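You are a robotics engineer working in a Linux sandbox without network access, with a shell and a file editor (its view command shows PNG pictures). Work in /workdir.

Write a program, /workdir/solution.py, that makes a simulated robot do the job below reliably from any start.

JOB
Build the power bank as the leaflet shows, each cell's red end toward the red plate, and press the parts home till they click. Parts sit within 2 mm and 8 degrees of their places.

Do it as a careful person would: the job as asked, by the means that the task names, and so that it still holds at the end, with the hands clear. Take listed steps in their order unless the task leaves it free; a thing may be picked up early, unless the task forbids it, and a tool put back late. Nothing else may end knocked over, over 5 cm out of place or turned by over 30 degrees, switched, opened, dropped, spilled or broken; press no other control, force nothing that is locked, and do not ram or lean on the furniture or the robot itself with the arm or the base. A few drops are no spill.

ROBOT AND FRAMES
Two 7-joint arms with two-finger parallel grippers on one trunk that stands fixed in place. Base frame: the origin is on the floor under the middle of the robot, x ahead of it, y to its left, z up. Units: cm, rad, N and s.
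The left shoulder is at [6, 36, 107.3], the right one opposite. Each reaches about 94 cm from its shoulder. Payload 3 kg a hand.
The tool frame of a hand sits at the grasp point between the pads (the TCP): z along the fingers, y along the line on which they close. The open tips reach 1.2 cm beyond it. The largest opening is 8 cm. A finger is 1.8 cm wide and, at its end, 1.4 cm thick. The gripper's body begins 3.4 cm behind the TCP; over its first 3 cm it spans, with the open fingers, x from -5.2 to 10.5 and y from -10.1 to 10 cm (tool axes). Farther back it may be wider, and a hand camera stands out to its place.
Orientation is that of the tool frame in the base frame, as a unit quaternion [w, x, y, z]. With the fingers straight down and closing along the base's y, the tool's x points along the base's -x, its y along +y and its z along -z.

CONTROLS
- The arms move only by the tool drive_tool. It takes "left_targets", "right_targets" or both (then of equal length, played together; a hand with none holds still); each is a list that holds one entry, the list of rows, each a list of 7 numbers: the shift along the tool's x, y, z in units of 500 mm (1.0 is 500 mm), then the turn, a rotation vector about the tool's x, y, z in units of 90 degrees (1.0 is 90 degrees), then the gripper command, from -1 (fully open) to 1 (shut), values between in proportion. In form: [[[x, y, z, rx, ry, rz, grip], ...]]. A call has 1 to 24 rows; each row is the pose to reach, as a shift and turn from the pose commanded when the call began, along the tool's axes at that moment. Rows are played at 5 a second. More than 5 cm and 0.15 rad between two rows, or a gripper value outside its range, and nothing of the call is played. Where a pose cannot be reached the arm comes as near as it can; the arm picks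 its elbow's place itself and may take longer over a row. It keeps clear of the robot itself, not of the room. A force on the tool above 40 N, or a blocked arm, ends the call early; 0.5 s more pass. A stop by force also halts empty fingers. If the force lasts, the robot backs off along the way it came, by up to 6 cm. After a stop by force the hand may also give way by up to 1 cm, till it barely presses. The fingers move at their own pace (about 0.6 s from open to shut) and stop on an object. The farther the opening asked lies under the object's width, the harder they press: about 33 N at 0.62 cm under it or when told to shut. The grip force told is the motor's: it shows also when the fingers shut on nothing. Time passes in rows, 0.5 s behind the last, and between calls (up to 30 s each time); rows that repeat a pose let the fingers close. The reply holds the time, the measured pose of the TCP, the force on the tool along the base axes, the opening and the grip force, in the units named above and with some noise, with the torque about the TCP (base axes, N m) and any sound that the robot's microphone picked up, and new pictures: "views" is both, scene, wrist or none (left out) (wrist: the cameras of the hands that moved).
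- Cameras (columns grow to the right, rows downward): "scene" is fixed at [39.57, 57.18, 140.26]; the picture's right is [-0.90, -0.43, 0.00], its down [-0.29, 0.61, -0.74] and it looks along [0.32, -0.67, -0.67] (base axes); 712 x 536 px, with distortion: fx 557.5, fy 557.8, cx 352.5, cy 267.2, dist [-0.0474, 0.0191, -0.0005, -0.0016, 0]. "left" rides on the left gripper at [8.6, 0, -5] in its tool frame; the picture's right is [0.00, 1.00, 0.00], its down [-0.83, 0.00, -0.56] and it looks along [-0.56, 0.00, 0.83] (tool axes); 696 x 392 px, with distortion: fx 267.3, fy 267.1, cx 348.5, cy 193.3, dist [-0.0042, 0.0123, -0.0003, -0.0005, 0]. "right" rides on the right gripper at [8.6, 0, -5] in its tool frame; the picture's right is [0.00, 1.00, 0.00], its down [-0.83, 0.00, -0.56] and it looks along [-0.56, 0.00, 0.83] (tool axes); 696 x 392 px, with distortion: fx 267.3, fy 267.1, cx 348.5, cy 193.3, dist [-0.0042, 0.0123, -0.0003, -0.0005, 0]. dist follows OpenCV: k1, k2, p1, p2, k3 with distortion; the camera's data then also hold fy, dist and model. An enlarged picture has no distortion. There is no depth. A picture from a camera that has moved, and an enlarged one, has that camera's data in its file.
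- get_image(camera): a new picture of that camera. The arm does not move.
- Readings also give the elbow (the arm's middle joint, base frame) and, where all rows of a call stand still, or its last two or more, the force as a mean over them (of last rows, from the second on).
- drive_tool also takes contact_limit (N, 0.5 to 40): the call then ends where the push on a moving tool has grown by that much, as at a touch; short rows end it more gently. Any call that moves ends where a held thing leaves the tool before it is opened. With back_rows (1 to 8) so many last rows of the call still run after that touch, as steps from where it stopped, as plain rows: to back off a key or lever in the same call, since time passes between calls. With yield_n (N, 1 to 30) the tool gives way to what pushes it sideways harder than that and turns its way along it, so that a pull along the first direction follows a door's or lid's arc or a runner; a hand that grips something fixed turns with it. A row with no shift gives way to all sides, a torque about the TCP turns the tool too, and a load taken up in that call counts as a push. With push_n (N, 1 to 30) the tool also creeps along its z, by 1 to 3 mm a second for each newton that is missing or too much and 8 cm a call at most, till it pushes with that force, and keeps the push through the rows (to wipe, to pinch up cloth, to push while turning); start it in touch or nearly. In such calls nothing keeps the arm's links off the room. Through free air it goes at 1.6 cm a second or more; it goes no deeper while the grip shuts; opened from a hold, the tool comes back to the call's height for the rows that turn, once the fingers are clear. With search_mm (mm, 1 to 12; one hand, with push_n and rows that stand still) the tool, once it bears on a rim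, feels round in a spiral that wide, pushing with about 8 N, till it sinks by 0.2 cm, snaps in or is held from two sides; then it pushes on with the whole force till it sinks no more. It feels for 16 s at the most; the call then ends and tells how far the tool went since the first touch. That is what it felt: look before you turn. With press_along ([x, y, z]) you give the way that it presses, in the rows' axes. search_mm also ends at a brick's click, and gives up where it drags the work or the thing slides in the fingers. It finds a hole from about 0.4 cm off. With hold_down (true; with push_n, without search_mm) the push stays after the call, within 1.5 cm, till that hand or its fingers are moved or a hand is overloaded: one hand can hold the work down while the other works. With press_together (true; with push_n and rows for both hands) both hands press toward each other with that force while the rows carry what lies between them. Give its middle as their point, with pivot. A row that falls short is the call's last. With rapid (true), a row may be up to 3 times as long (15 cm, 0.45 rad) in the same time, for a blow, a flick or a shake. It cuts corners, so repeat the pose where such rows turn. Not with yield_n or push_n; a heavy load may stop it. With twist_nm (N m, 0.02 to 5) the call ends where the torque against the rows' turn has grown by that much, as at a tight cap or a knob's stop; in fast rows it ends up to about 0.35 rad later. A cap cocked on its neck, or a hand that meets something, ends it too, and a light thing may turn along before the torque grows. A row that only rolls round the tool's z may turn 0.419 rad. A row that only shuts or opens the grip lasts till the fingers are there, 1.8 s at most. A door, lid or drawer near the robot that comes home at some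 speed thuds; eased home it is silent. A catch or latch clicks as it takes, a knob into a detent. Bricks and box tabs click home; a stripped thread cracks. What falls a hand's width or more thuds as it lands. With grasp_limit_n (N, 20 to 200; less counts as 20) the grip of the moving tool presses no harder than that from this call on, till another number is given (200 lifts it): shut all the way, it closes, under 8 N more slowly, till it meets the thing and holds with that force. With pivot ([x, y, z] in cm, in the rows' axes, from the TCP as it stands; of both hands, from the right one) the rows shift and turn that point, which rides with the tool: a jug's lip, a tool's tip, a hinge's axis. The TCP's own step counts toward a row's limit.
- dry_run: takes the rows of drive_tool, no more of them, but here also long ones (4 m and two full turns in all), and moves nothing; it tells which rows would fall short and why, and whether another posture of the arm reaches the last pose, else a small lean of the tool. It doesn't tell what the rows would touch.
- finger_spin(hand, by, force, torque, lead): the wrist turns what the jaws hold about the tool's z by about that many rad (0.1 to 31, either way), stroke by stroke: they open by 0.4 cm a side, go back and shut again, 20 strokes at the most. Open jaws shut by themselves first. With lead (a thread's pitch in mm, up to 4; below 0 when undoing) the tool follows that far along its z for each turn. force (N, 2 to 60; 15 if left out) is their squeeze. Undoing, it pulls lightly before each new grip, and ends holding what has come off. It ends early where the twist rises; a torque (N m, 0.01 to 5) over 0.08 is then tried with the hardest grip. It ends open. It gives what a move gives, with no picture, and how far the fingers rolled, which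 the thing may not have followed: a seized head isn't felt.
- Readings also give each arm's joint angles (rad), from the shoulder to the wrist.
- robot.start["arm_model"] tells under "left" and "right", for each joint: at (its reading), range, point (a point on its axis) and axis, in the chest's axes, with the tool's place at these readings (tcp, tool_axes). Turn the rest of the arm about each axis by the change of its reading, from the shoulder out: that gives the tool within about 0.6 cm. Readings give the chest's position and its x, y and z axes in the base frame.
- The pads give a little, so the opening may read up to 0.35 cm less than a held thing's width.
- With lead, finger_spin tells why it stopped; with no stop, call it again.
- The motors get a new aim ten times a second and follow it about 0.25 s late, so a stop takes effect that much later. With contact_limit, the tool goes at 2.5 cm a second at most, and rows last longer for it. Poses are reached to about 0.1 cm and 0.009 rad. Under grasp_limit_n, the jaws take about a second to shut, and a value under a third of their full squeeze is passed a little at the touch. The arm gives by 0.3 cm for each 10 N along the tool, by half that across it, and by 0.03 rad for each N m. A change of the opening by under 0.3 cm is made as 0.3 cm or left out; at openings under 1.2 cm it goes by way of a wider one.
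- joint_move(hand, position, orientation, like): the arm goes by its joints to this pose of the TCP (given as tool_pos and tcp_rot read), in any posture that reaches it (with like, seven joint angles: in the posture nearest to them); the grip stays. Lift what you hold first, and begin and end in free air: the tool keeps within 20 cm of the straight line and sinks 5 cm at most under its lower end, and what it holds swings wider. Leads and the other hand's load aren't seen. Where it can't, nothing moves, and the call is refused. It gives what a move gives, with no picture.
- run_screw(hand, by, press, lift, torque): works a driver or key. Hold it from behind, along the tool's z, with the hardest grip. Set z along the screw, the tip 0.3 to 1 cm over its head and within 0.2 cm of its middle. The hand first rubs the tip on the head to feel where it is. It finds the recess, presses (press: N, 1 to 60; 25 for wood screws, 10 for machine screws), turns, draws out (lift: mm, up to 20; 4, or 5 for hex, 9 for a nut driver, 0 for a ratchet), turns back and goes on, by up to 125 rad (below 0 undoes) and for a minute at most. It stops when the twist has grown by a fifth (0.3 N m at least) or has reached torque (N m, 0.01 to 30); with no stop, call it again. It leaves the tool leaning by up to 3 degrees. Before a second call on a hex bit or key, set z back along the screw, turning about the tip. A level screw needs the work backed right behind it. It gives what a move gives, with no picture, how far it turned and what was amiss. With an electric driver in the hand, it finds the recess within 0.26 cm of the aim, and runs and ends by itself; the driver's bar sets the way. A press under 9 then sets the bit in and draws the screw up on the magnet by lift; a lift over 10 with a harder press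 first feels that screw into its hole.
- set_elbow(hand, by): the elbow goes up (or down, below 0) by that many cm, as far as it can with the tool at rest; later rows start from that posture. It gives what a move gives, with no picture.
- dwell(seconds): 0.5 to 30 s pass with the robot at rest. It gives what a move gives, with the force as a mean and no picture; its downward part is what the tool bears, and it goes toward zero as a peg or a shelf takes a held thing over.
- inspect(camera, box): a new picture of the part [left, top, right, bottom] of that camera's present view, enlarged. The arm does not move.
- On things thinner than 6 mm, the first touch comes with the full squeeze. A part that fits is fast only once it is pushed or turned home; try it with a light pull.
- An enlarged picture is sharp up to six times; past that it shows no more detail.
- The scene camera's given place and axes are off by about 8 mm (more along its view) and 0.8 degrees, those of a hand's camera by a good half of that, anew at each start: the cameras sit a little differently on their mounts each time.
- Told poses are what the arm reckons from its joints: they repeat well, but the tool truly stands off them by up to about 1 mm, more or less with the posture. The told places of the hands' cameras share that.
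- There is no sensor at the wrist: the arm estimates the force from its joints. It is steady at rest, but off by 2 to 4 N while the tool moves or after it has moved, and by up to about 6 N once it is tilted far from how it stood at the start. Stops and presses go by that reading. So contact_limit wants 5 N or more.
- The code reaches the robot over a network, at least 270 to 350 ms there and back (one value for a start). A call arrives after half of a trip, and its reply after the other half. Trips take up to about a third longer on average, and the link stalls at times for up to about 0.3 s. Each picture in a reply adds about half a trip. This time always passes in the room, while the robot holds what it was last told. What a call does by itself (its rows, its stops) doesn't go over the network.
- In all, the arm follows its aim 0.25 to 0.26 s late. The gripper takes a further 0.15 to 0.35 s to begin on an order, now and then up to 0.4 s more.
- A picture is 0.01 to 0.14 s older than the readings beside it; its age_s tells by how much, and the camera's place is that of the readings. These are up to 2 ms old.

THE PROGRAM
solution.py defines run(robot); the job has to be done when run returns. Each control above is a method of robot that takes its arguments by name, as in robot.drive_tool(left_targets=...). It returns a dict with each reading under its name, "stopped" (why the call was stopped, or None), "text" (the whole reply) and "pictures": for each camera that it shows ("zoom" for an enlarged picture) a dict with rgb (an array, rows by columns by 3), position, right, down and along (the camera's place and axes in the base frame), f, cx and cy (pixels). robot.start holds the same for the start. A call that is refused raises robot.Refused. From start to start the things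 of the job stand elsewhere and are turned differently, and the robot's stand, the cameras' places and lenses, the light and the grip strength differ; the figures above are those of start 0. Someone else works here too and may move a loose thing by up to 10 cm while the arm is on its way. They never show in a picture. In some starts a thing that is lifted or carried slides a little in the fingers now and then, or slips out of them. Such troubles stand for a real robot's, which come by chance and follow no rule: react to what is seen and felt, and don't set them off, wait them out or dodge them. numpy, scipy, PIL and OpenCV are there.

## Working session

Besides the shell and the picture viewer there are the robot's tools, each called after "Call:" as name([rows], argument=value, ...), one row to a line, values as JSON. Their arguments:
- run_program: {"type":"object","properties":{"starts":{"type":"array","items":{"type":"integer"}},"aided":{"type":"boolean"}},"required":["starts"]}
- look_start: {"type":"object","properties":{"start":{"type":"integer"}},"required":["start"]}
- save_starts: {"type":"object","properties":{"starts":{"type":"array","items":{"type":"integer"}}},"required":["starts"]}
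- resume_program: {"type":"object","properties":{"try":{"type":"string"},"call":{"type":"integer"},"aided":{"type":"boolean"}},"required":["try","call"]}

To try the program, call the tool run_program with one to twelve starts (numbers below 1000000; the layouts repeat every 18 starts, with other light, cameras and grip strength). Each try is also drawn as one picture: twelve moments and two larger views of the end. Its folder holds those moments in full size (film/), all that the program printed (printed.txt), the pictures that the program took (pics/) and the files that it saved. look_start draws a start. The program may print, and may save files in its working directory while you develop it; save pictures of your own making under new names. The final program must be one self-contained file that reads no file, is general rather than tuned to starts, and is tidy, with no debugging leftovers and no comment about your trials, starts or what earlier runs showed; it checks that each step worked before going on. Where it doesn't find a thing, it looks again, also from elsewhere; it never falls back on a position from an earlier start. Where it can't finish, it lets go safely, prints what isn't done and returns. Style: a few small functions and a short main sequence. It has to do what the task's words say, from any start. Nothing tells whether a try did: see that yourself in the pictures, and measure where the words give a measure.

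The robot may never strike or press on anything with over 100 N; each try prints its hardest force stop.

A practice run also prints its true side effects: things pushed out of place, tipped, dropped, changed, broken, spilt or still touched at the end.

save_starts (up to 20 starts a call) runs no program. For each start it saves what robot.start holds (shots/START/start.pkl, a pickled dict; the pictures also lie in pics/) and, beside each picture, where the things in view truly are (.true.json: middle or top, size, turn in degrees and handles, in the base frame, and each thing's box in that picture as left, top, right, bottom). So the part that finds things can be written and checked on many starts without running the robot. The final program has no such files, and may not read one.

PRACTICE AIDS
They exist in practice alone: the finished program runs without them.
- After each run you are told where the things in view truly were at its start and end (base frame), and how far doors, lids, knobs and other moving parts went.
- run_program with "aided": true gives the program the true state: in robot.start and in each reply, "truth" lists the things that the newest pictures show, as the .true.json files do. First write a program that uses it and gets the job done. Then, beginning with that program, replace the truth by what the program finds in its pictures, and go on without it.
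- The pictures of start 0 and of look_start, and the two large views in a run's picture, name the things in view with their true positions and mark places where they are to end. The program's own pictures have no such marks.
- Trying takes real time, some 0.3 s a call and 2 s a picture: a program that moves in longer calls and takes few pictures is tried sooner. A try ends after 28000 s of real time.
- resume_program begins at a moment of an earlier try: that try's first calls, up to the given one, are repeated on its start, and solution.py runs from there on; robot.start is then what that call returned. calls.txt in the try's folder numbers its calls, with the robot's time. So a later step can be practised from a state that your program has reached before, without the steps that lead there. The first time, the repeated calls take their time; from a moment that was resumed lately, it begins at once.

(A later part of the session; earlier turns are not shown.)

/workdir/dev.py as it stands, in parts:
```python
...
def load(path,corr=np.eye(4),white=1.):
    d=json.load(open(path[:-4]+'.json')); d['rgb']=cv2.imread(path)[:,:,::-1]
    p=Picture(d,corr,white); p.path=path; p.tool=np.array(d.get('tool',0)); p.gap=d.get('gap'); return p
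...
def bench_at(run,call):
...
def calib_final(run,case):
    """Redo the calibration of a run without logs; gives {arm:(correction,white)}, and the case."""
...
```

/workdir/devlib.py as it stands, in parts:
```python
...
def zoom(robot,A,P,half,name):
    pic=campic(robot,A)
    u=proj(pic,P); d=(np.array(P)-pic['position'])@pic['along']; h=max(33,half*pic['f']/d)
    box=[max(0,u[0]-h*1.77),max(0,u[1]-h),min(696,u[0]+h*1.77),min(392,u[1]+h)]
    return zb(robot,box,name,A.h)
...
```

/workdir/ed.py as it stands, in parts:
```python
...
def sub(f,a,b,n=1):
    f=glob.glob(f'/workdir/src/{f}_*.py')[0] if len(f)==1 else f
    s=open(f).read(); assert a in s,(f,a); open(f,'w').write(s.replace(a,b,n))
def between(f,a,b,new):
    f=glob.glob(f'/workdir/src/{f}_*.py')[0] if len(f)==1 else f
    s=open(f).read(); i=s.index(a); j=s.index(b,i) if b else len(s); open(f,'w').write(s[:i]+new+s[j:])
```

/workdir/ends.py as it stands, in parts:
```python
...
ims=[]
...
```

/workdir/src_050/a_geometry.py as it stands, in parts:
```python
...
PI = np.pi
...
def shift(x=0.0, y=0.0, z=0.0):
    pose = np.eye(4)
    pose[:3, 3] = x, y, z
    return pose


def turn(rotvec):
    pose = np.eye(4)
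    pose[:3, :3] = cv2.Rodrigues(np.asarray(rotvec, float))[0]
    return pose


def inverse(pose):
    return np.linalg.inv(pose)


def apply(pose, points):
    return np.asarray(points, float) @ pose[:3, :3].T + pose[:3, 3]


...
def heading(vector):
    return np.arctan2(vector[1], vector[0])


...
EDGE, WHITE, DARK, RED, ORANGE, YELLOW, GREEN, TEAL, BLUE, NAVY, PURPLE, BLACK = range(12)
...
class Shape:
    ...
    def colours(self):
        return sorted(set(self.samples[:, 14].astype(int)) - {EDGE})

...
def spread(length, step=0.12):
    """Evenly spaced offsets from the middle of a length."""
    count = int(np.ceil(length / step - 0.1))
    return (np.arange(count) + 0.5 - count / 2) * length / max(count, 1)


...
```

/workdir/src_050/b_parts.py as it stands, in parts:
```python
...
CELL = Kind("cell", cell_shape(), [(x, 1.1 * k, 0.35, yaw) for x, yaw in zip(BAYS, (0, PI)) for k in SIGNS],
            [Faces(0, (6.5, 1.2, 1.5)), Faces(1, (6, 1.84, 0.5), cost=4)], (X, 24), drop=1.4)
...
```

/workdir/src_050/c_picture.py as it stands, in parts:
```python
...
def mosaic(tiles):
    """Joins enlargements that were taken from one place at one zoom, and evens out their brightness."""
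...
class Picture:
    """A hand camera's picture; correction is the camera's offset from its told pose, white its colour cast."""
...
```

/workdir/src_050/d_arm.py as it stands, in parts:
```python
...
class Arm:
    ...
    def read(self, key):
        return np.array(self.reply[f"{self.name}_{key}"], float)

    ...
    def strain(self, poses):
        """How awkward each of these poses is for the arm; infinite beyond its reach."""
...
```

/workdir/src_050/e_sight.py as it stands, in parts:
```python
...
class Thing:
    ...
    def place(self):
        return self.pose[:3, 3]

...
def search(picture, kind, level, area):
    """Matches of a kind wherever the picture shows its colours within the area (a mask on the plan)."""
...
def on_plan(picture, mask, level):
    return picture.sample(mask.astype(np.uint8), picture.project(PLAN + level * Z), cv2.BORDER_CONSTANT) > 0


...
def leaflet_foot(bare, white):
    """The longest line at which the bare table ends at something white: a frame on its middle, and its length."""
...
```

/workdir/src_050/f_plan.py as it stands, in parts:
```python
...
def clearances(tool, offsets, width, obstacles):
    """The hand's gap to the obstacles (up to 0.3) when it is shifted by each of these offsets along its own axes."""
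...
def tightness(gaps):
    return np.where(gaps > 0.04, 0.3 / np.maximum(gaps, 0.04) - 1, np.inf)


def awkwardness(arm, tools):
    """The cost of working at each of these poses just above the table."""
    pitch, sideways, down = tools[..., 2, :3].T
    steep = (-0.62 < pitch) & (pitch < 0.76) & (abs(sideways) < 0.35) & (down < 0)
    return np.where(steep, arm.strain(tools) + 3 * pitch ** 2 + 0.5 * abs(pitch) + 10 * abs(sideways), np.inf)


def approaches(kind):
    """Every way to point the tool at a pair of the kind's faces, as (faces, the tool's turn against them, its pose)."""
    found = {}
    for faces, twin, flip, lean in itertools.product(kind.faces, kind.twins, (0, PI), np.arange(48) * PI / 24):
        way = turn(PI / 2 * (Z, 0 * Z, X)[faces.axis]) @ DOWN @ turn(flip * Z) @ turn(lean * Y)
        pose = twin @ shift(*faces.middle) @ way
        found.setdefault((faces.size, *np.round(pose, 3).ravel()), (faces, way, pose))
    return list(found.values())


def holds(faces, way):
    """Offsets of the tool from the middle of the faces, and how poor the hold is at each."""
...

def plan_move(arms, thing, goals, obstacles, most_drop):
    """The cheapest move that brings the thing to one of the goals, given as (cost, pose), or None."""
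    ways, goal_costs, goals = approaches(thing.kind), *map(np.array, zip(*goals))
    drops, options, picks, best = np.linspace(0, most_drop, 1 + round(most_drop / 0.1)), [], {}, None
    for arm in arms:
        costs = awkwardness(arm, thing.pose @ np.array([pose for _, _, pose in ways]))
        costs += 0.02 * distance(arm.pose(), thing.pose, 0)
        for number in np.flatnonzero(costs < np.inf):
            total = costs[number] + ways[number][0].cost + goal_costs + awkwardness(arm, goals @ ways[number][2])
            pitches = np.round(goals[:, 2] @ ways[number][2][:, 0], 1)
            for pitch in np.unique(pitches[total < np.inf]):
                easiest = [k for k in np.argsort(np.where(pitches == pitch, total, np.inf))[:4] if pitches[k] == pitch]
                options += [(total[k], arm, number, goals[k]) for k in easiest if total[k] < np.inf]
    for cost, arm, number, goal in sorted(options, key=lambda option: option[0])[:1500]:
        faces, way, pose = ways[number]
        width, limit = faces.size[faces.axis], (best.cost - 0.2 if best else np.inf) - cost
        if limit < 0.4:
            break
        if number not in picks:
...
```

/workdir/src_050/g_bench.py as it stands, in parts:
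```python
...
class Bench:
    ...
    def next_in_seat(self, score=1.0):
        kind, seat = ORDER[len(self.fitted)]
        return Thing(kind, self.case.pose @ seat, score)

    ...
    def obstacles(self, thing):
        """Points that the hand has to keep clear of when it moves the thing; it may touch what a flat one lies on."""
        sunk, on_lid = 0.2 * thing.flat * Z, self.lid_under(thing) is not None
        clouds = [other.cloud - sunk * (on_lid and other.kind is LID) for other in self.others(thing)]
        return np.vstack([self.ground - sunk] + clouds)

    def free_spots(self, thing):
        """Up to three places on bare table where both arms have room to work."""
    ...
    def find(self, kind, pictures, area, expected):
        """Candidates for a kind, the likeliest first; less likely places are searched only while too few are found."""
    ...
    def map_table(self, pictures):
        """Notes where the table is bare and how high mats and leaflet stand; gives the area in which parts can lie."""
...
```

View /workdir/runs/050_start197/film.png

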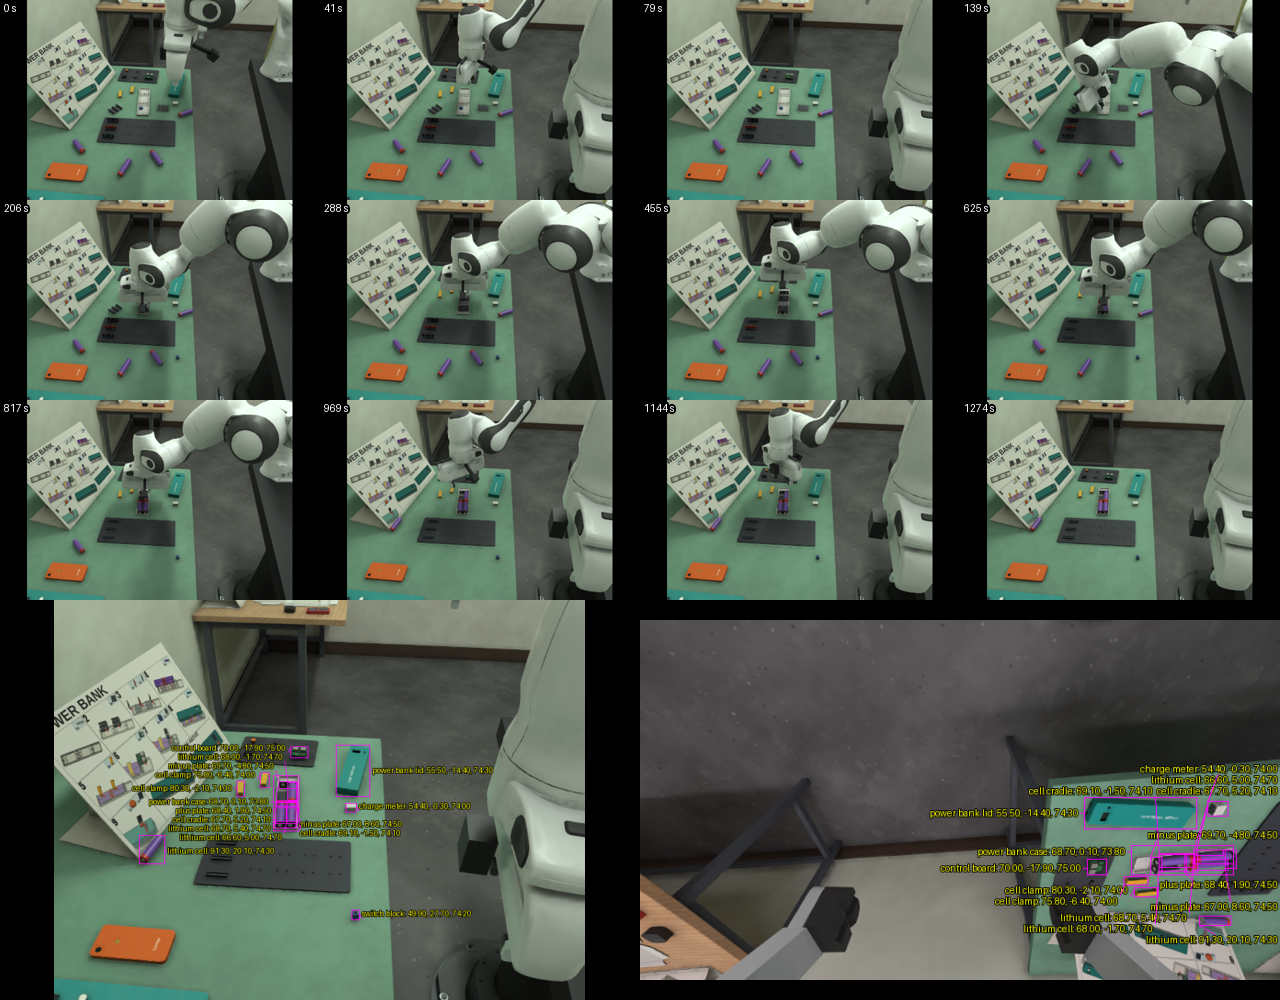

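```bash
cd /workdir; cat ends.py; python3 ends.py 050_; ls runs/050_start197 runs/050_start197/film
```

```text
import sys,glob,cv2,numpy as np
ims=[]
for d in sorted(glob.glob(f'/workdir/runs/{sys.argv[1]}*')):
    fs=sorted(glob.glob(d+'/pics/*zoom*.png')+glob.glob(d+'/pics/*zoom*.jpg'))
    im=cv2.imread(fs[-1]); im=cv2.resize(im,(400,225),interpolation=cv2.INTER_AREA)
    cv2.putText(im,d.split('start')[-1],(5,20),0,0.7,(0,0,255),2); ims.append(im)
while len(ims)%4: ims.append(ims[0]*0)
cv2.imwrite('/workdir/pics/p1.png',np.vstack([np.hstack(ims[i:i+4]) for i in range(0,len(ims),4)]))
runs/050_start197:
calls.txt
film
film.png
pics
printed.txt
solution.py

runs/050_start197/film:
00_0s.png
01_41s.png
02_79s.png
03_139s.png
04_206s.png
05_288s.png
06_455s.png
07_625s.png
08_817s.png
09_969s.png
10_1144s.png
11_1274s.png
```

```bash
cd /workdir && cat > t_drop.py <<'E'
from dev import *
import re
for d in sorted(glob.glob('runs/0*_start*')):
    if not os.path.exists(d+'/log.txt') or not os.path.exists(d+'/q.txt'): continue
    L=open(d+'/log.txt').read().split('\n'); Q={int(l.split()[0]):l for l in open(d+'/q.txt')}
    for i,l in enumerate(L):
        if 'REPLY' in l and 'held thing' in l:
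            n=int(re.search(r'REPLY (\d+)',l)[1]); plan=next((x for x in L[i::-1] if ' plan ' in x and 'none' not in x),'')
            v=[np.array(eval(x)) for x in re.findall(r'\[[^\]]*\]',Q[n])]
            if len(v)<4: continue
            R=Rotation.from_quat(np.roll(v[3],-1)).as_matrix()
            nxt=[re.search(r'plan (.*?\])',x)[1] for x in L[i:] if ' plan ' in x][:4]
            print(d[5:],n,re.search(r'row \d+',l)[0],re.search(r'plan (.*?\])',plan)[1],'goal',re.search(r'goal=(\[.*?\])',plan)[1],'| tcp',v[2],'z',R[:,2].round(2),'y',R[:2,1].round(2))
            if 'cell' in plan: print('      next',nxt)
E
python3 t_drop.py | cut -c1-250; grep -c "" runs/050_start197/calls.txt
```

```text
029_start130 741 row 4 window at [46.52 -3.48 74.86] goal [46.5  -3.5  74.84] | tcp [46.56 -3.58 81.55] z [ 0.01  0.03 -1.  ] y [-0.98  0.18]
029_start130 1273 row 13 window at [40.76  0.73 74.9 ] goal [40.75  0.75 74.84] | tcp [40.77  0.72 77.62] z [ 0. -0. -1.] y [-1. -0.]
029_start130 1327 row 5 window at [52.45 -4.55 74.91] goal [52.5  -4.5  74.84] | tcp [52.51 -4.61 81.78] z [ 0.01  0.01 -1.  ] y [-0.98  0.18]
029_start130 1366 row 9 window at [52.82 -3.39 74.92] goal [45.75 -4.75 74.84] | tcp [45.92 -4.66 81.79] z [ 0.  0. -1.] y [-0.99  0.17]
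029_start136 283 row 9 cell at [45.77 26.66 75.28] goal [58.44  7.82 75.25] | tcp [52.09 17.19 81.04] z [ 0. -0. -1.] y [ 0.8 -0.6]
      next ['cell at [37.31 28.67 75.12]', 'cell at [49.87 19.64 75.42]', 'cell at [71.42 28.41 74.89]', 'clamp at [61.25 34.9  74.56]']
029_start143 267 row 6 cell at [57.05 29.51 75.66] goal [66.51  5.53 75.98] | tcp [66.52  5.53 79.62] z [ 0.  0. -1.] y [-0.17  0.99]
      next ['cell at [85.22 30.14 75.66]', 'cell at [49.44  5.09 75.66]', 'cell at [66.5  35.29 75.66]', 'clamp at [75.75 -6.38 75.31]']
029_start143 707 row 9 window at [ 82.67 -16.06  75.97] goal [70.63 -6.12 77.39] | tcp [ 75.21 -10.06  81.71] z [ 0.14  0.02 -0.99] y [-0.14  0.99]
030_start148 570 row 11 meter at [36.78  2.18 74.71] goal [46.5  -3.5  74.97] | tcp [39.16  0.7  80.98] z [ 0.56 -0.14 -0.82] y [ 0.37 -0.84]
030_start150 689 row 3 window at [ 70.76 -13.11  74.96] goal [60.27 -4.51 76.32] | tcp [ 70.66 -13.07  77.02] z [ 0.01 -0.   -1.  ] y [-0.04  1.  ]
037_start165 450 row 3 clamp at [64.62 -4.11 75.53] goal [54.83 -0.57 76.8 ] | tcp [64.55 -4.11 78.13] z [ 0.01 -0.03 -1.  ] y [-0.28  0.96]
037_start166 268 row 5 cell at [31.4  20.07 74.61] goal [51.06  2.96 74.76] | tcp [31.82 19.37 80.53] z [-0.28  0.42 -0.86] y [0.74 0.67]
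      next ['cell at [52.01 23.43 74.76]', 'cell at [36.55 12.57 74.82]', 'cell at [54.89 32.58 74.42]']
045_start169 241 row 14 cell at [56.43 25.53 74.75] goal [59.85 -0.95 75.11] | tcp [58.82  7.18 81.16] z [ 0. -0. -1.] y [ 0.43 -0.9 ]
      next ['cell at [63.91 24.58 74.75]', 'cell at [70.33  1.16 74.75]', 'cell at [60.41 12.48 75.15]', 'cell at [47.63 14.82 75.15]']
045_start169 389 row 8 cell at [47.63 14.82 75.15] goal [61.41 -8.05 75.1 ] | tcp [53.08  6.   80.9 ] z [-0.  0. -1.] y [ 0.59 -0.81]
      next []
048_start183 348 row 8 cell at [67.95  7.19 75.22] goal [55.98 -1.21 75.55] | tcp [60.49  1.94 81.06] z [-0. -0. -1.] y [0.23 0.97]
      next ['cell at [63.16  3.96 75.22]', 'clamp at [57.26 35.79 74.86]', 'clamp at [64.54 -4.17 74.86]', 'board at [ 48.12 -15.19  75.9 ]']
585
```

View /workdir/pics/p1.png

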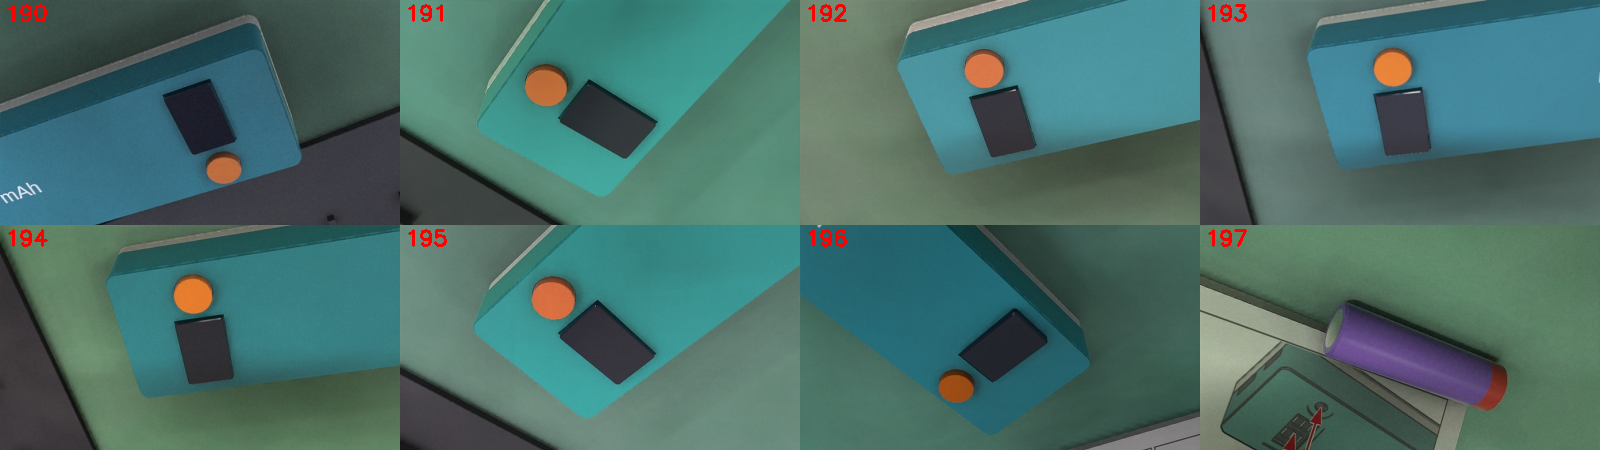

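```bash
cd /workdir && ls -la runs/050_start196 | head; cat runs/050_start196/printed.txt; tail -3 runs/050_start196/calls.txt; ls runs/050_start196/pics | wc -l; ls -la --time-style=full-iso runs/050_start196/pics | tail -3; for s in 190 191 192 193 194 195 197; do ls -la --time-style=full-iso runs/050_start$s/film.png; done; df -h /workdir | tail -1; free -m
```

```text
total 200
drwxr-xr-x   4 agent agent  4096 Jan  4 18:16 .
drwxr-xr-x 160 agent agent  4096 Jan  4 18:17 ..
drwxr-xr-x   2 agent agent 69632 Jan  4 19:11 .link
drwxr-xr-x   2 agent agent 28672 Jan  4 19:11 pics
-rw-r--r--   1 agent agent   667 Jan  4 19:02 printed.txt
-rw-r--r--   1 agent agent 85994 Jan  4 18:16 solution.py
Trying again: the cell is not in the hand
Trying again: the left arm was stopped: stopped in row 4 (left hand): the held thing left the tool; the commanded pose is now the measured one
Trying again: the left arm was stopped: stopped in row 20 (left hand): the held thing left the tool; the commanded pose is now the measured one
Trying again: the left arm was stopped: stopped in row 3 (left hand): the held thing left the tool; the commanded pose is now the measured one
Trying again: the right arm was stopped: stopped in row 9 (right hand): the held thing left the tool; the commanded pose is now the measured one
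Trying again: there is no room to take the window
714
-rw-r--r-- 1 agent agent 310800 1970-01-01 00:00:00.000000000 +0000 991_zoom.png
-rw-r--r-- 1 agent agent    194 1970-01-01 00:00:00.000000000 +0000 993_zoom.json
-rw-r--r-- 1 agent agent 302157 1970-01-01 00:00:00.000000000 +0000 993_zoom.png
-rw-r--r-- 1 agent agent 1264983 1970-01-01 00:00:00.000000000 +0000 runs/050_start190/film.png
-rw-r--r-- 1 agent agent 1387999 1970-01-01 00:00:00.000000000 +0000 runs/050_start191/film.png
-rw-r--r-- 1 agent agent 1217737 1970-01-01 00:00:00.000000000 +0000 runs/050_start192/film.png
-rw-r--r-- 1 agent agent 1370421 1970-01-01 00:00:00.000000000 +0000 runs/050_start193/film.png
-rw-r--r-- 1 agent agent 1305982 1970-01-01 00:00:00.000000000 +0000 runs/050_start194/film.png
-rw-r--r-- 1 agent agent 1271277 1970-01-01 00:00:00.000000000 +0000 runs/050_start195/film.png
-rw-r--r-- 1 agent agent 1343815 1970-01-01 00:00:00.000000000 +0000 runs/050_start197/film.png
/dev/vda        252G   21G   61G  26% /
               total        used        free      shared  buff/cache   available
Mem:            3984         442        3344          13         493        3542
Swap:              0           0           0tail: cannot open 'runs/050_start196/calls.txt' for reading: No such file or directory
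```

```bash
cd /workdir && cat lsp.py; ls runs/050_start196/pics | grep png | sort -n | tail -70 | tr '\n' ' '
```

```text
import sys,glob,json
d=glob.glob(f'/workdir/runs/0{sys.argv[1]}')[0]
n=lambda f:int(f.split('/')[-1].split('_')[0])
print(' '.join(str(n(f)) for f in sorted(glob.glob(d+'/pics/*zoom.json'),key=n) if json.load(open(f))['position'][2]<102 and int(sys.argv[2])<=n(f)<=int(sys.argv[3])))
1007_zoom.png 1010_zoom.png 1017_zoom.png 1020_zoom.png 1032_zoom.png 1034_zoom.png 1046_zoom.png 1048_zoom.png 1050_zoom.png 1052_zoom.png 1066_zoom.png 1068_zoom.png 1070_zoom.png 1072_zoom.png 1085_zoom.png 1087_zoom.png 1091_zoom.png 1092_zoom.png 1093_zoom.png 1094_zoom.png 1096_zoom.png 1097_zoom.png 1098_zoom.png 1099_zoom.png 1102_zoom.png 1103_zoom.png 1104_zoom.png 1105_zoom.png 1107_zoom.png 1108_zoom.png 1109_zoom.png 1110_zoom.png 1113_zoom.png 1115_zoom.png 1117_zoom.png 1119_zoom.png 1131_zoom.png 1133_zoom.png 1135_zoom.png 1138_zoom.png 1150_zoom.png 1152_zoom.png 1154_zoom.png 1161_zoom.png 1164_zoom.png 1173_zoom.png 1175_zoom.png 1188_zoom.png 1191_zoom.png 1193_zoom.png 1195_zoom.png 1207_zoom.png 1209_zoom.png 1211_zoom.png 1213_zoom.png 1225_zoom.png 1227_zoom.png 1229_zoom.png 1236_zoom.png 1239_zoom.png 1248_zoom.png 1250_zoom.png 1262_zoom.png 1264_zoom.png 1266_zoom.png 1268_zoom.png 1280_zoom.png 1282_zoom.png 1284_zoom.png 1286_zoom.png 
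```

```bash
cd /workdir && cat > sheet.py <<'E'
import sys,glob,cv2,numpy as np
d=glob.glob(f'/workdir/runs/0{sys.argv[1]}')[0]; a,b=int(sys.argv[2]),int(sys.argv[3]); W=int(sys.argv[4]) if sys.argv[4:] else 230
n=lambda f:int(f.split('/')[-1].split('_')[0]); ims=[]
for f in sorted(glob.glob(d+'/pics/*zoom.png'),key=n):
    if a<=n(f)<=b:
        im=cv2.resize(cv2.imread(f),(W,W*9//16),interpolation=cv2.INTER_AREA); cv2.putText(im,str(n(f)),(3,14),0,0.5,(0,0,255),2); ims.append(im)
c=1610//W
while len(ims)%c: ims.append(ims[0]*0)
cv2.imwrite('/workdir/pics/p1.png',np.vstack([np.hstack(ims[i:i+c]) for i in range(0,len(ims),c)]))
E
sed -i "s/    fs=sorted(glob.glob(d+'\/pics\/\*zoom\*.png')+glob.glob(d+'\/pics\/\*zoom\*.jpg'))/    fs=sorted(glob.glob(d+'\/pics\/*zoom*.png'),key=lambda f:int(f.split('\/')[-1].split('_')[0]))/" ends.py; python3 sheet.py 50_start196 950 1290
```

```text
(no output)
```

View /workdir/pics/p1.png

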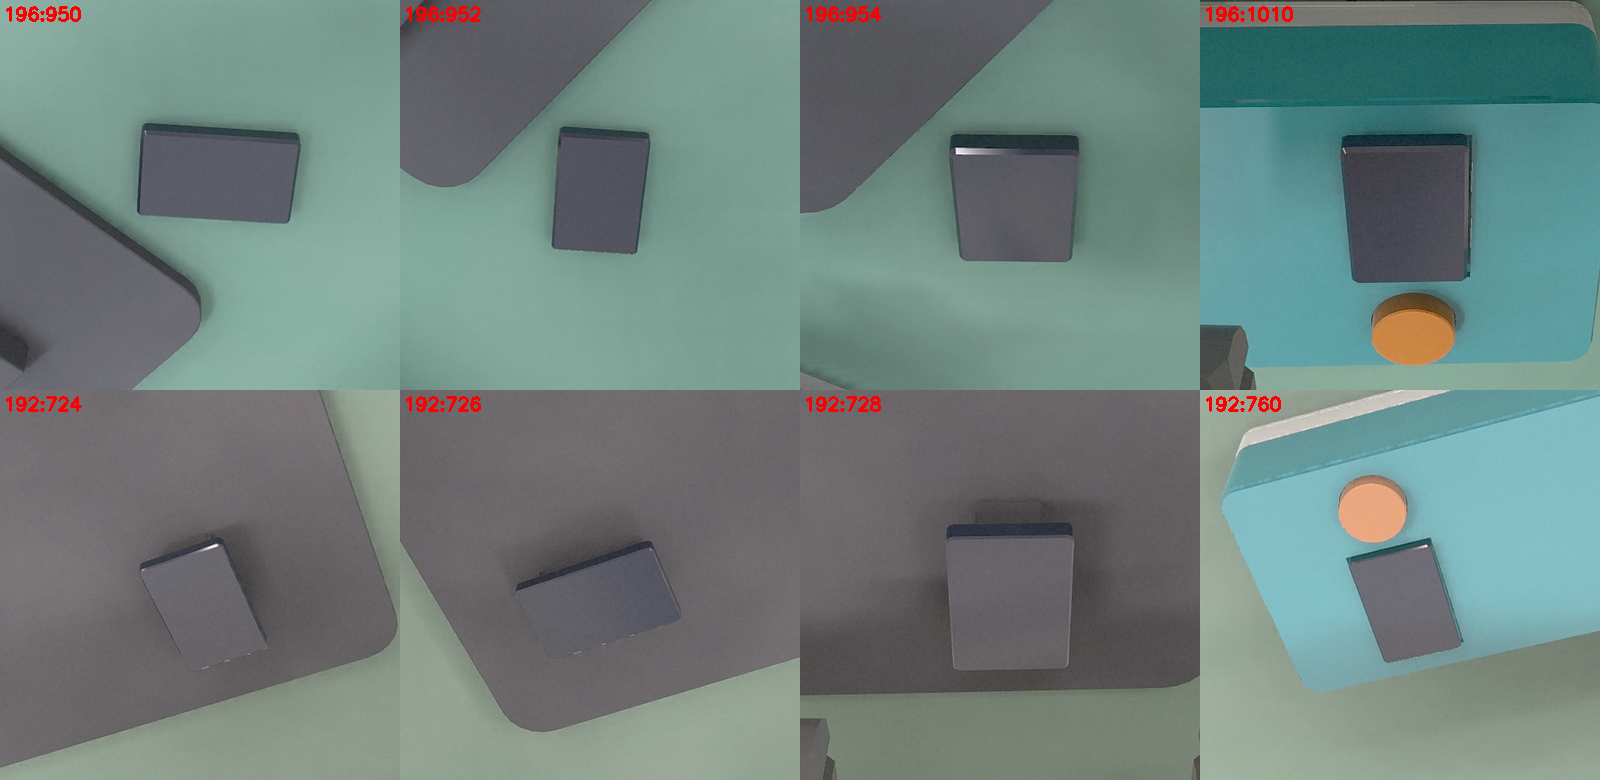

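```bash
cd /workdir; python3 - <<'E'
import cv2,numpy as np,glob
n=lambda f:int(f.split('/')[-1].split('_')[0])
def g(f,t):
    im=cv2.imread(f); h,w=im.shape[:2]; im=im[:,w//2-200:w//2+200]; im=(255*(im/255.)**0.55).astype(np.uint8); cv2.putText(im,t,(3,20),0,0.6,(0,0,255),2); return im
ims=[g(f'runs/050_start196/pics/{k}_zoom.png',f'196:{k}') for k in (950,952,954,1010)]
fs=sorted(glob.glob('runs/050_start196/pics/*zoom.png'),key=n); print([n(f) for f in fs if 800<n(f)<950])
fs=sorted(glob.glob('runs/050_start192/pics/*zoom.png'),key=n)
ims+=[g(f,f'192:{n(f)}') for f in (fs[-9],fs[-8],fs[-7],fs[-1])]
h=min(i.shape[0] for i in ims)
cv2.imwrite('pics/p1.png',np.vstack([np.hstack([i[:h] for i in ims[k:k+4]]) for k in (0,4)]))
E
```

```text
[801, 807, 810, 821, 823, 833, 835, 839, 842, 844, 852, 855, 860, 862, 872, 874, 876, 878, 880, 888, 891, 896, 898, 908, 910, 912, 914, 916, 929, 930, 931, 932, 934, 935, 936, 937, 940, 941, 942, 943, 945, 946, 947, 948]
```

View /workdir/pics/p1.png

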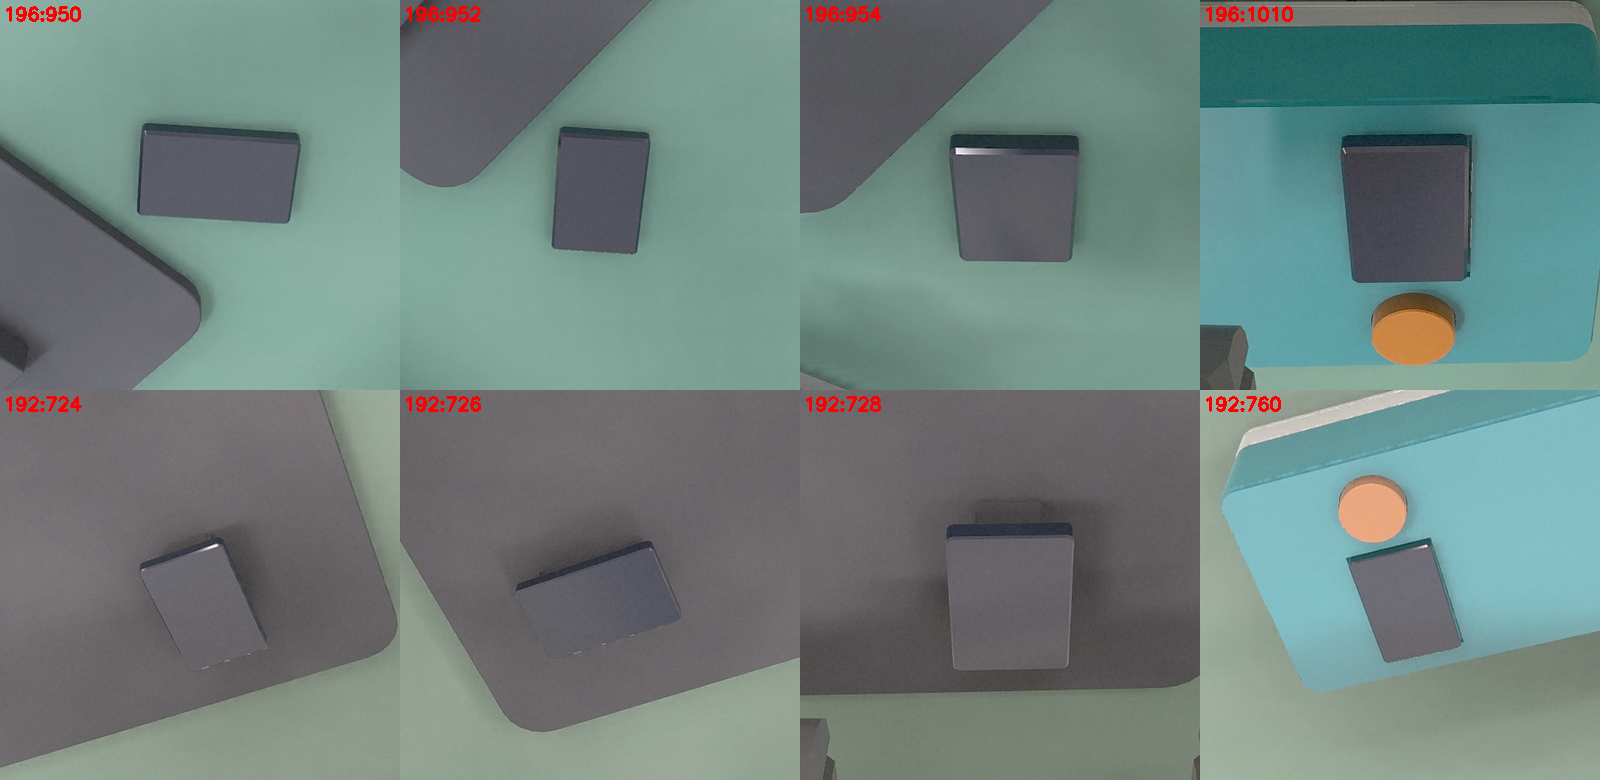

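```bash
cd /workdir && python3 - <<'E'
import cv2,numpy as np,glob
n=lambda f:int(f.split('/')[-1].split('_')[0])
def g(f,t):
    im=cv2.imread(f); h,w=im.shape[:2]; im=cv2.resize(im[h//2-130:h//2+130,w//2-130:w//2+130],(400,400),interpolation=cv2.INTER_CUBIC); im=(255*(im/255.)**0.55).astype(np.uint8); cv2.putText(im,t,(3,20),0,0.6,(0,0,255),2); return im
ims=[g(f'runs/050_start196/pics/{k}_zoom.png',f'196:{k}') for k in (1154,1229,1280,1282,876,880,912,916)]
cv2.imwrite('pics/p1.png',np.vstack([np.hstack(ims[k:k+4]) for k in (0,4)]))
E
python3 lsp.py 50_start190 700 1100
```

```text
706 708 716 718 720 722 726 737 739 742 750 754 759 761 771 773 776 778 781 787 790 798 800 810 812 815 818 820 822 824 826 851 853 856 864 867 877 879 891 893 897 899 902 909 912 922 924 926 928 930 937 940 949 951 960 962
```

View /workdir/pics/p1.png

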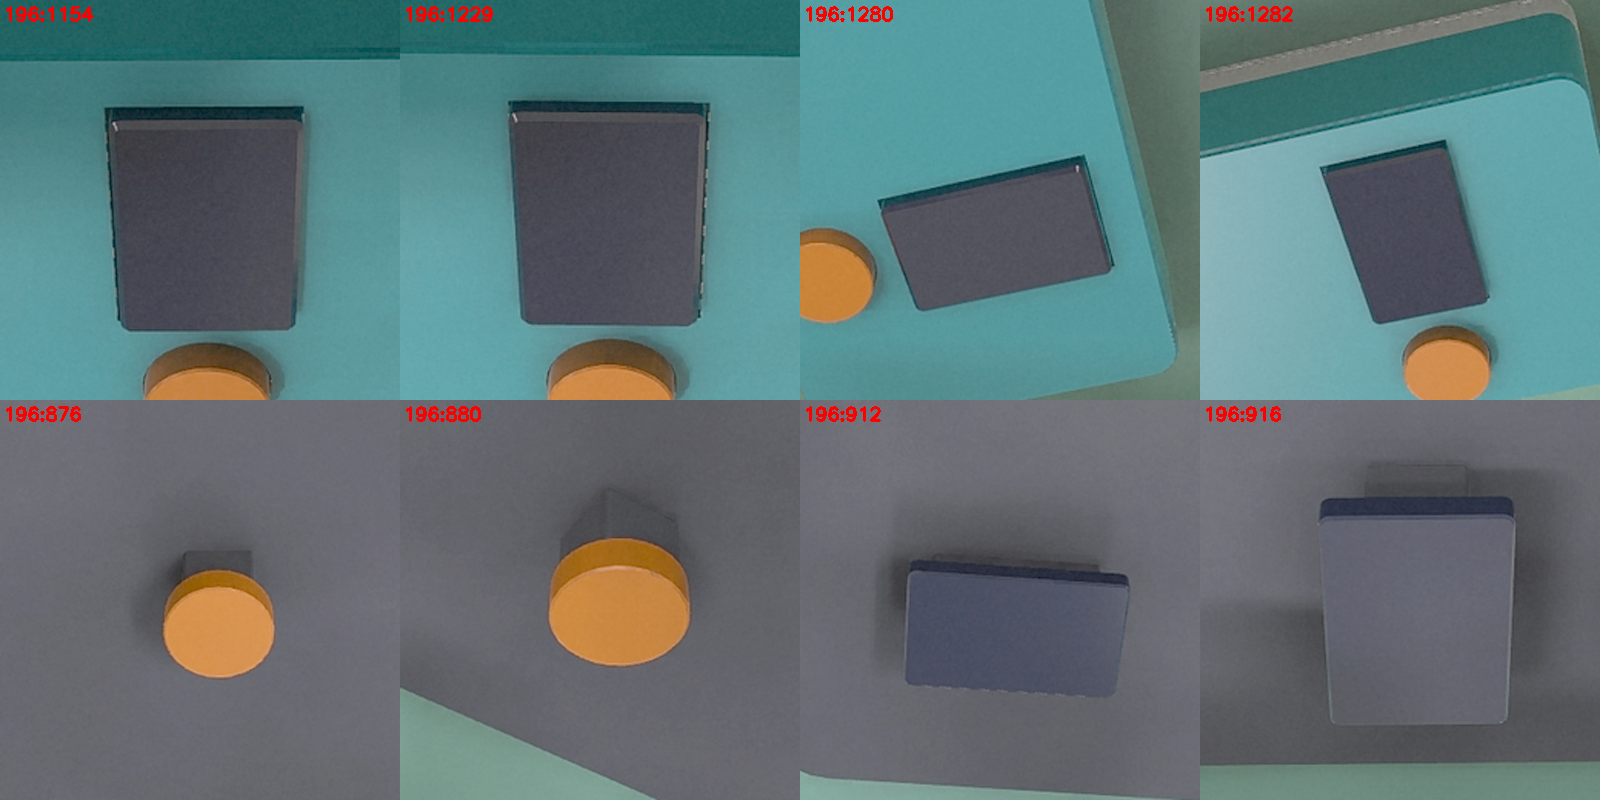

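```bash
cd /workdir; cat dev.py; ls runs/050_start197/pics | grep png | sort -n | tail -42 | sed 's/_zoom.png//' | tr '\n' ' '
```

```text
import os
os.environ['OMP_NUM_THREADS']='1';os.environ['OPENBLAS_NUM_THREADS']='1'
import json,glob,os
for f in sorted(glob.glob('/workdir/src/[a-z]_*.py')): exec(open(f).read())
np.set_printoptions(precision=3,suppress=True,linewidth=170)
def load(path,corr=np.eye(4),white=1.):
    d=json.load(open(path[:-4]+'.json')); d['rgb']=cv2.imread(path)[:,:,::-1]
    p=Picture(d,corr,white); p.path=path; p.tool=np.array(d.get('tool',0)); p.gap=d.get('gap'); return p
def draw(pic,items,scale=1,gain=1.0):
    im=np.clip(255*(pic.rgb/255)**(1/gain),0,255).astype(np.uint8)[:,:,::-1].copy()
    im=cv2.resize(im,None,fx=scale,fy=scale,interpolation=cv2.INTER_CUBIC)
    for shape,T,*cover in items:
        e=Edges(pic,shape,T,2,most=3000)
        if not len(e.points): continue
        o,w=e.nearest()
        for u,oo,ww in zip(e.pixels,o,w):
            c=(0,255,0) if ww>0 and abs(oo)<1 else ((0,255,255) if ww>0 else (255,0,255))
            q=np.round((u+.5)*scale-.5).astype(int); cv2.rectangle(im,tuple(q.tolist()),tuple((q+(scale>1)).tolist()),c,-1)
    return im
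def montage(ims,cols,path):
    h=max(i.shape[0] for i in ims);w=max(i.shape[1] for i in ims)
    M=np.zeros((h*((len(ims)+cols-1)//cols),w*cols,3),np.uint8)
    for k,i in enumerate(ims): M[k//cols*h:k//cols*h+i.shape[0],k%cols*w:k%cols*w+i.shape[1]]=i
    cv2.imwrite(path,M)
KINDS={k.name:k for k in STEPS+(CASE,)}
def pic(run,n):
    f=glob.glob(f'/workdir/runs/*{run}/p{n:03}.png')[0]; d=json.load(open(f[:-4]+'.json'))
    p=load(f,np.array(d['corr']),np.array(d['white'])); p.truth=d['truth']; p.id=n
    return p.behind(finger_shape(p.gap),p.tool)
def fits(run): return [json.loads(l) for l in open(glob.glob(f'/workdir/runs/*{run}/fits.jsonl')[0])]
def asm(f): return CASE.shape+join(KINDS[k].shape.moved(np.array(s)) for k,s in f['fitted'])
def bench_at(run,call):
    import pickle,sys,types
    class U(pickle.Unpickler):
        def persistent_load(s,i): return Thing if i=='Thing' else KINDS.get(i)
    d,n=U(open(glob.glob(f'/workdir/runs/*{run}/b{call}.pkl')[0],'rb')).load()
    b=Bench.__new__(Bench); vars(b).update(d); arms=[]
    for v,name,side in zip(d['arms'],('left','right'),(1,-1)):
        a=Arm.__new__(Arm); vars(a).update(v); a.name,a.side=name,side; a.shoulder=np.array([6,36*side,107.3]); a.home=shift(*a.shoulder+(30,12*side,-1))@DOWN; a.pose=lambda a=a:a.home; a.clicks=0; arms.append(a)
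    b.arms=arms; return b
def calib_final(run,case):
    """Redo the calibration of a run without logs; gives {arm:(correction,white)}, and the case."""
    d=glob.glob(f'/workdir/runs/*{run}')[0]+'/pics/'
    fs=sorted(glob.glob(d+'0[2-5]?_zoom.png')); low=[i for i,f in enumerate(fs) if json.load(open(f[:-3]+'json'))['position'][2]<100]
    out={}
    for name,i in (('right',low[0]),('left',low[2])):
        far,near,fing=(load(fs[k]) for k in (i-1,i,i+1))
        corr,t=fit_camera(fing,fing.told@inverse(shift(8.55,0,-5.05)@turn(-0.595*Y)@turn(PI/2*Z)),2.5,[near,far],Thing(CASE,case))
        px=near.project(apply(t.pose,paint(WHITE,16,3,-.1).cloud())); f=near.sample(near.rgb,px)
        out[name]=corr,np.median(f/f.mean(1,keepdims=True),0); print(name,t.score,t.place,out[name][1],np.median(f))
    return out,t
570 571 572 573 575 578 584 585 586 587 589 590 591 592 595 596 597 598 600 601 602 603 605 607 613 614 615 616 618 619 620 621 624 625 626 627 629 630 631 632 635 637 
```

```bash
cd /workdir && cat > t_far.py <<'E'
from dev import *
cal,case=calib_final('050_start197',shift(68.5,.3,73.8)@turn(np.radians(-79)*Z))
def big(ns,arm):
    T=[]
    for n in ns:
        f=f'runs/050_start197/pics/{n}_zoom'; d=json.load(open(f+'.json')); d['rgb']=cv2.imread(f+'.png')[:,:,::-1]; T.append(d)
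    return Picture(mosaic(T),*cal[arm])
P=[big(range(613,617),'left'),big(range(618,622),'left'),big(range(624,628),'right'),big(range(629,633),'right')]
b=bench_at('048_start189',62); b.level=case.place[2]-.4; b.case=case; b.candidates={}
area=b.map_table(P); white=np.any([on_plan(p,p.colours[WHITE],b.level) for p in P],0); foot,L=leaflet_foot(b.bare,white)
cell=Thing(CELL,shift(91.3,20.1,b.level+.915)@turn(np.radians(85)*Z))
print('cell in foot frame',apply(inverse(foot),cell.place),L/2,np.degrees(heading(foot[:3,0])))
for faces,way,pose in approaches(CELL):
    t=cell.pose@pose
    for a in b.arms:
        if np.isfinite(a.strain(t)) and t[2,2]<0 and abs(t[2,1])<.35:
            off,poor=holds(faces,way); g=clearances(t,off,6.5,b.obstacles(cell))
            print(a.name,faces.axis,round(np.degrees(np.arcsin(t[2,0]))),a.strain(t).round(1),awkwardness(a,t).round(1),(poor+tightness(g)).min().round(1))
import pickle; pickle.dump((b.ground,b.leaflet,b.level,b.bare),open('far.pkl','wb'))
for th in b.find(CELL,P,area,[]): print(th.place,th.score)
E
python3 t_far.py
```

```text
right 0.7746180305529778 [68.303  0.266 73.85 ] [1.013 1.052 0.935] 152.02246
left 0.6997147376889375 [68.349  0.576 73.861] [0.992 1.055 0.953] 193.76074
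cell in foot frame [-0.438 21.205 74.376] 18.22169114137067 -6.016056848873644
[91.168 20.164 74.218] 0.851308538200805
[66.682  5.26  74.444] 0.6546803046389671
[68.516  5.422 74.709] 0.6413321560491422
[67.767 -1.888 74.375] 0.5991762013325369
```

```bash
cd /workdir && python3 - <<'E'
from ed import *
between('f','def awkwardness(','def approaches','''def awkwardness(arm, tools, leeway):
    """The cost of gripping what lies at each of these poses near the table; leeway allows a flatter hand."""
    pitch, sideways, down = tools[..., 2, :3].T
    steep = (-0.62 - leeway < pitch) & (pitch < 0.76 + leeway) & (abs(sideways) < 0.35) & (down < 0)
    cost = arm.strain(tools @ shift(z=-1)) + 3 * pitch ** 2 + 0.5 * abs(pitch) + 10 * abs(sideways)
    return np.where(steep, cost, np.inf)


''')
sub('f','def plan_move(arms, thing, goals, obstacles, most_drop):','def plan_move(arms, thing, goals, obstacles, most_drop, leeway=0.0):')
sub('f','for _, _, pose in ways]))','for _, _, pose in ways]), leeway)')
sub('f','''            total = costs[number] + ways[number][0].cost + goal_costs + awkwardness(arm, goals @ ways[number][2])
            pitches = np.round(goals[:, 2] @ ways[number][2][:, 0], 1)
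''','''            faces, _, pose = ways[number]
            total = costs[number] + faces.cost + goal_costs + awkwardness(arm, goals @ pose, leeway)
            pitches = np.round(goals[:, 2] @ pose[:, 0], 1)
''')
open('src/f_plan.py','a').write('''

def tippings(kind, spots):
    """Goals for standing a flat part on its rim, leaning so far that it tips onto its other face."""
    poses = [turn(yaw * Z) @ turn(14 * PI / 24 * X) @ twin for yaw in spread(2 * PI, 0.3) for twin in kind.twins]
    return [(0, shift(*spot) @ shift(z=abs(pose[2, :3]) @ kind.size / 2) @ pose) for pose in poses for spot in spots]
''')
E
cat > t_flip.py <<'E'
from dev import *
import time
for run in ('048_start189','048_start184','048_start185','048_start186','048_start187','048_start188','048_start182'):
    cs=sorted(int(f.split('/b')[-1][:-4]) for f in glob.glob(f'runs/{run}/b*.pkl'))
    for c in cs[-2:]:
        b=bench_at(run,c); th=b.next_in_seat(); b.candidates[th.kind]=[th]; t=time.time()
        m=plan_move(b.arms,th,tippings(th.kind,b.free_spots(th)),b.obstacles(th),1.8,0.11)
        if not m: print(run,th.kind.name,None); continue
        A,B=th.pose@m.grasp,m.goal@m.grasp
        print(run,th.kind.name,th.place.round(),m.arm.name,f'cost {m.cost:.1f} w={m.width}',apply(inverse(m.grasp),[0,0,0]).round(2),np.degrees(np.arcsin([A[2,0],B[2,0]])).round(),f'drop {m.drop:.1f}',m.goal[:2,3],f'{time.time()-t:.1f}s')
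E
python3 t_flip.py; python3 t_far.py | tail -8
```

```text
048_start189 button [ 58. -21.  78.] right cost 25.6 w=1.2 [0.3 0.  1.2] [-45.  60.] drop 1.8 [46.   -7.75] 3.3s
048_start189 window [ 60. -21.  78.] right cost 21.3 w=1.6 [0.3  0.   1.34] [-45.  60.] drop 1.1 [46.   -7.75] 1.4s
048_start184 button [63.  3. 77.] left cost 28.2 w=1.2 [0.3 0.  1.3] [-45.  60.] drop 1.6 [36.75  2.25] 1.7s
048_start184 window None
048_start185 button [61. -4. 78.] right cost 26.0 w=1.2 [0.3 0.  1.2] [-45.  60.] drop 1.8 [53.75  0.  ] 2.9s
048_start185 window [63. -4. 78.] right cost 21.7 w=1.6 [0.3  0.   1.34] [-45.  60.] drop 1.1 [53.75  0.  ] 1.3s
048_start186 button [57. -5. 76.] right cost 26.1 w=1.2 [0.3 0.  1.2] [-45.  60.] drop 1.8 [51.   0.5] 3.2s
048_start186 window [60. -5. 76.] right cost 21.8 w=1.6 [0.3  0.   1.34] [-45.  60.] drop 1.1 [44.25  8.  ] 1.4s
048_start187 button [ 59. -13.  77.] right cost 25.9 w=1.2 [0.3 0.  1.2] [-45.  60.] drop 1.8 [52.75 -1.25] 3.2s
048_start187 window [ 61. -13.  77.] right cost 21.4 w=1.6 [0.3  0.   1.34] [-45.  60.] drop 1.1 [52.75 -1.25] 1.4s
048_start188 button [50.  4. 77.] right cost 26.2 w=1.2 [0.3 0.  1.2] [-45.  60.] drop 1.8 [44.5  14.75] 3.8s
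048_start188 window [53.  4. 77.] right cost 21.8 w=1.6 [0.3  0.   1.34] [-45.  60.] drop 1.1 [44.5  14.75] 1.5s
048_start182 button [59.  6. 77.] left cost 26.0 w=1.2 [0.3 0.  1.2] [-45.  60.] drop 1.8 [45.   1.5] 3.0s
048_start182 window [57.  6. 77.] left cost 21.5 w=1.6 [ 0.3  -0.    1.34] [-45.  60.] drop 1.1 [45.   1.5] 1.5s
right 0.7746180305529778 [68.303  0.266 73.85 ] [1.013 1.052 0.935] 152.02246
left 0.6997147376889375 [68.349  0.576 73.861] [0.992 1.055 0.953] 193.76074
cell in foot frame [-0.438 21.205 74.376] 18.22169114137067 -6.016056848873644
[91.168 20.164 74.218] 0.851308538200805
[66.682  5.26  74.444] 0.6546803046389671
[68.516  5.422 74.709] 0.6413321560491422
[67.767 -1.888 74.375] 0.5991762013325369
```

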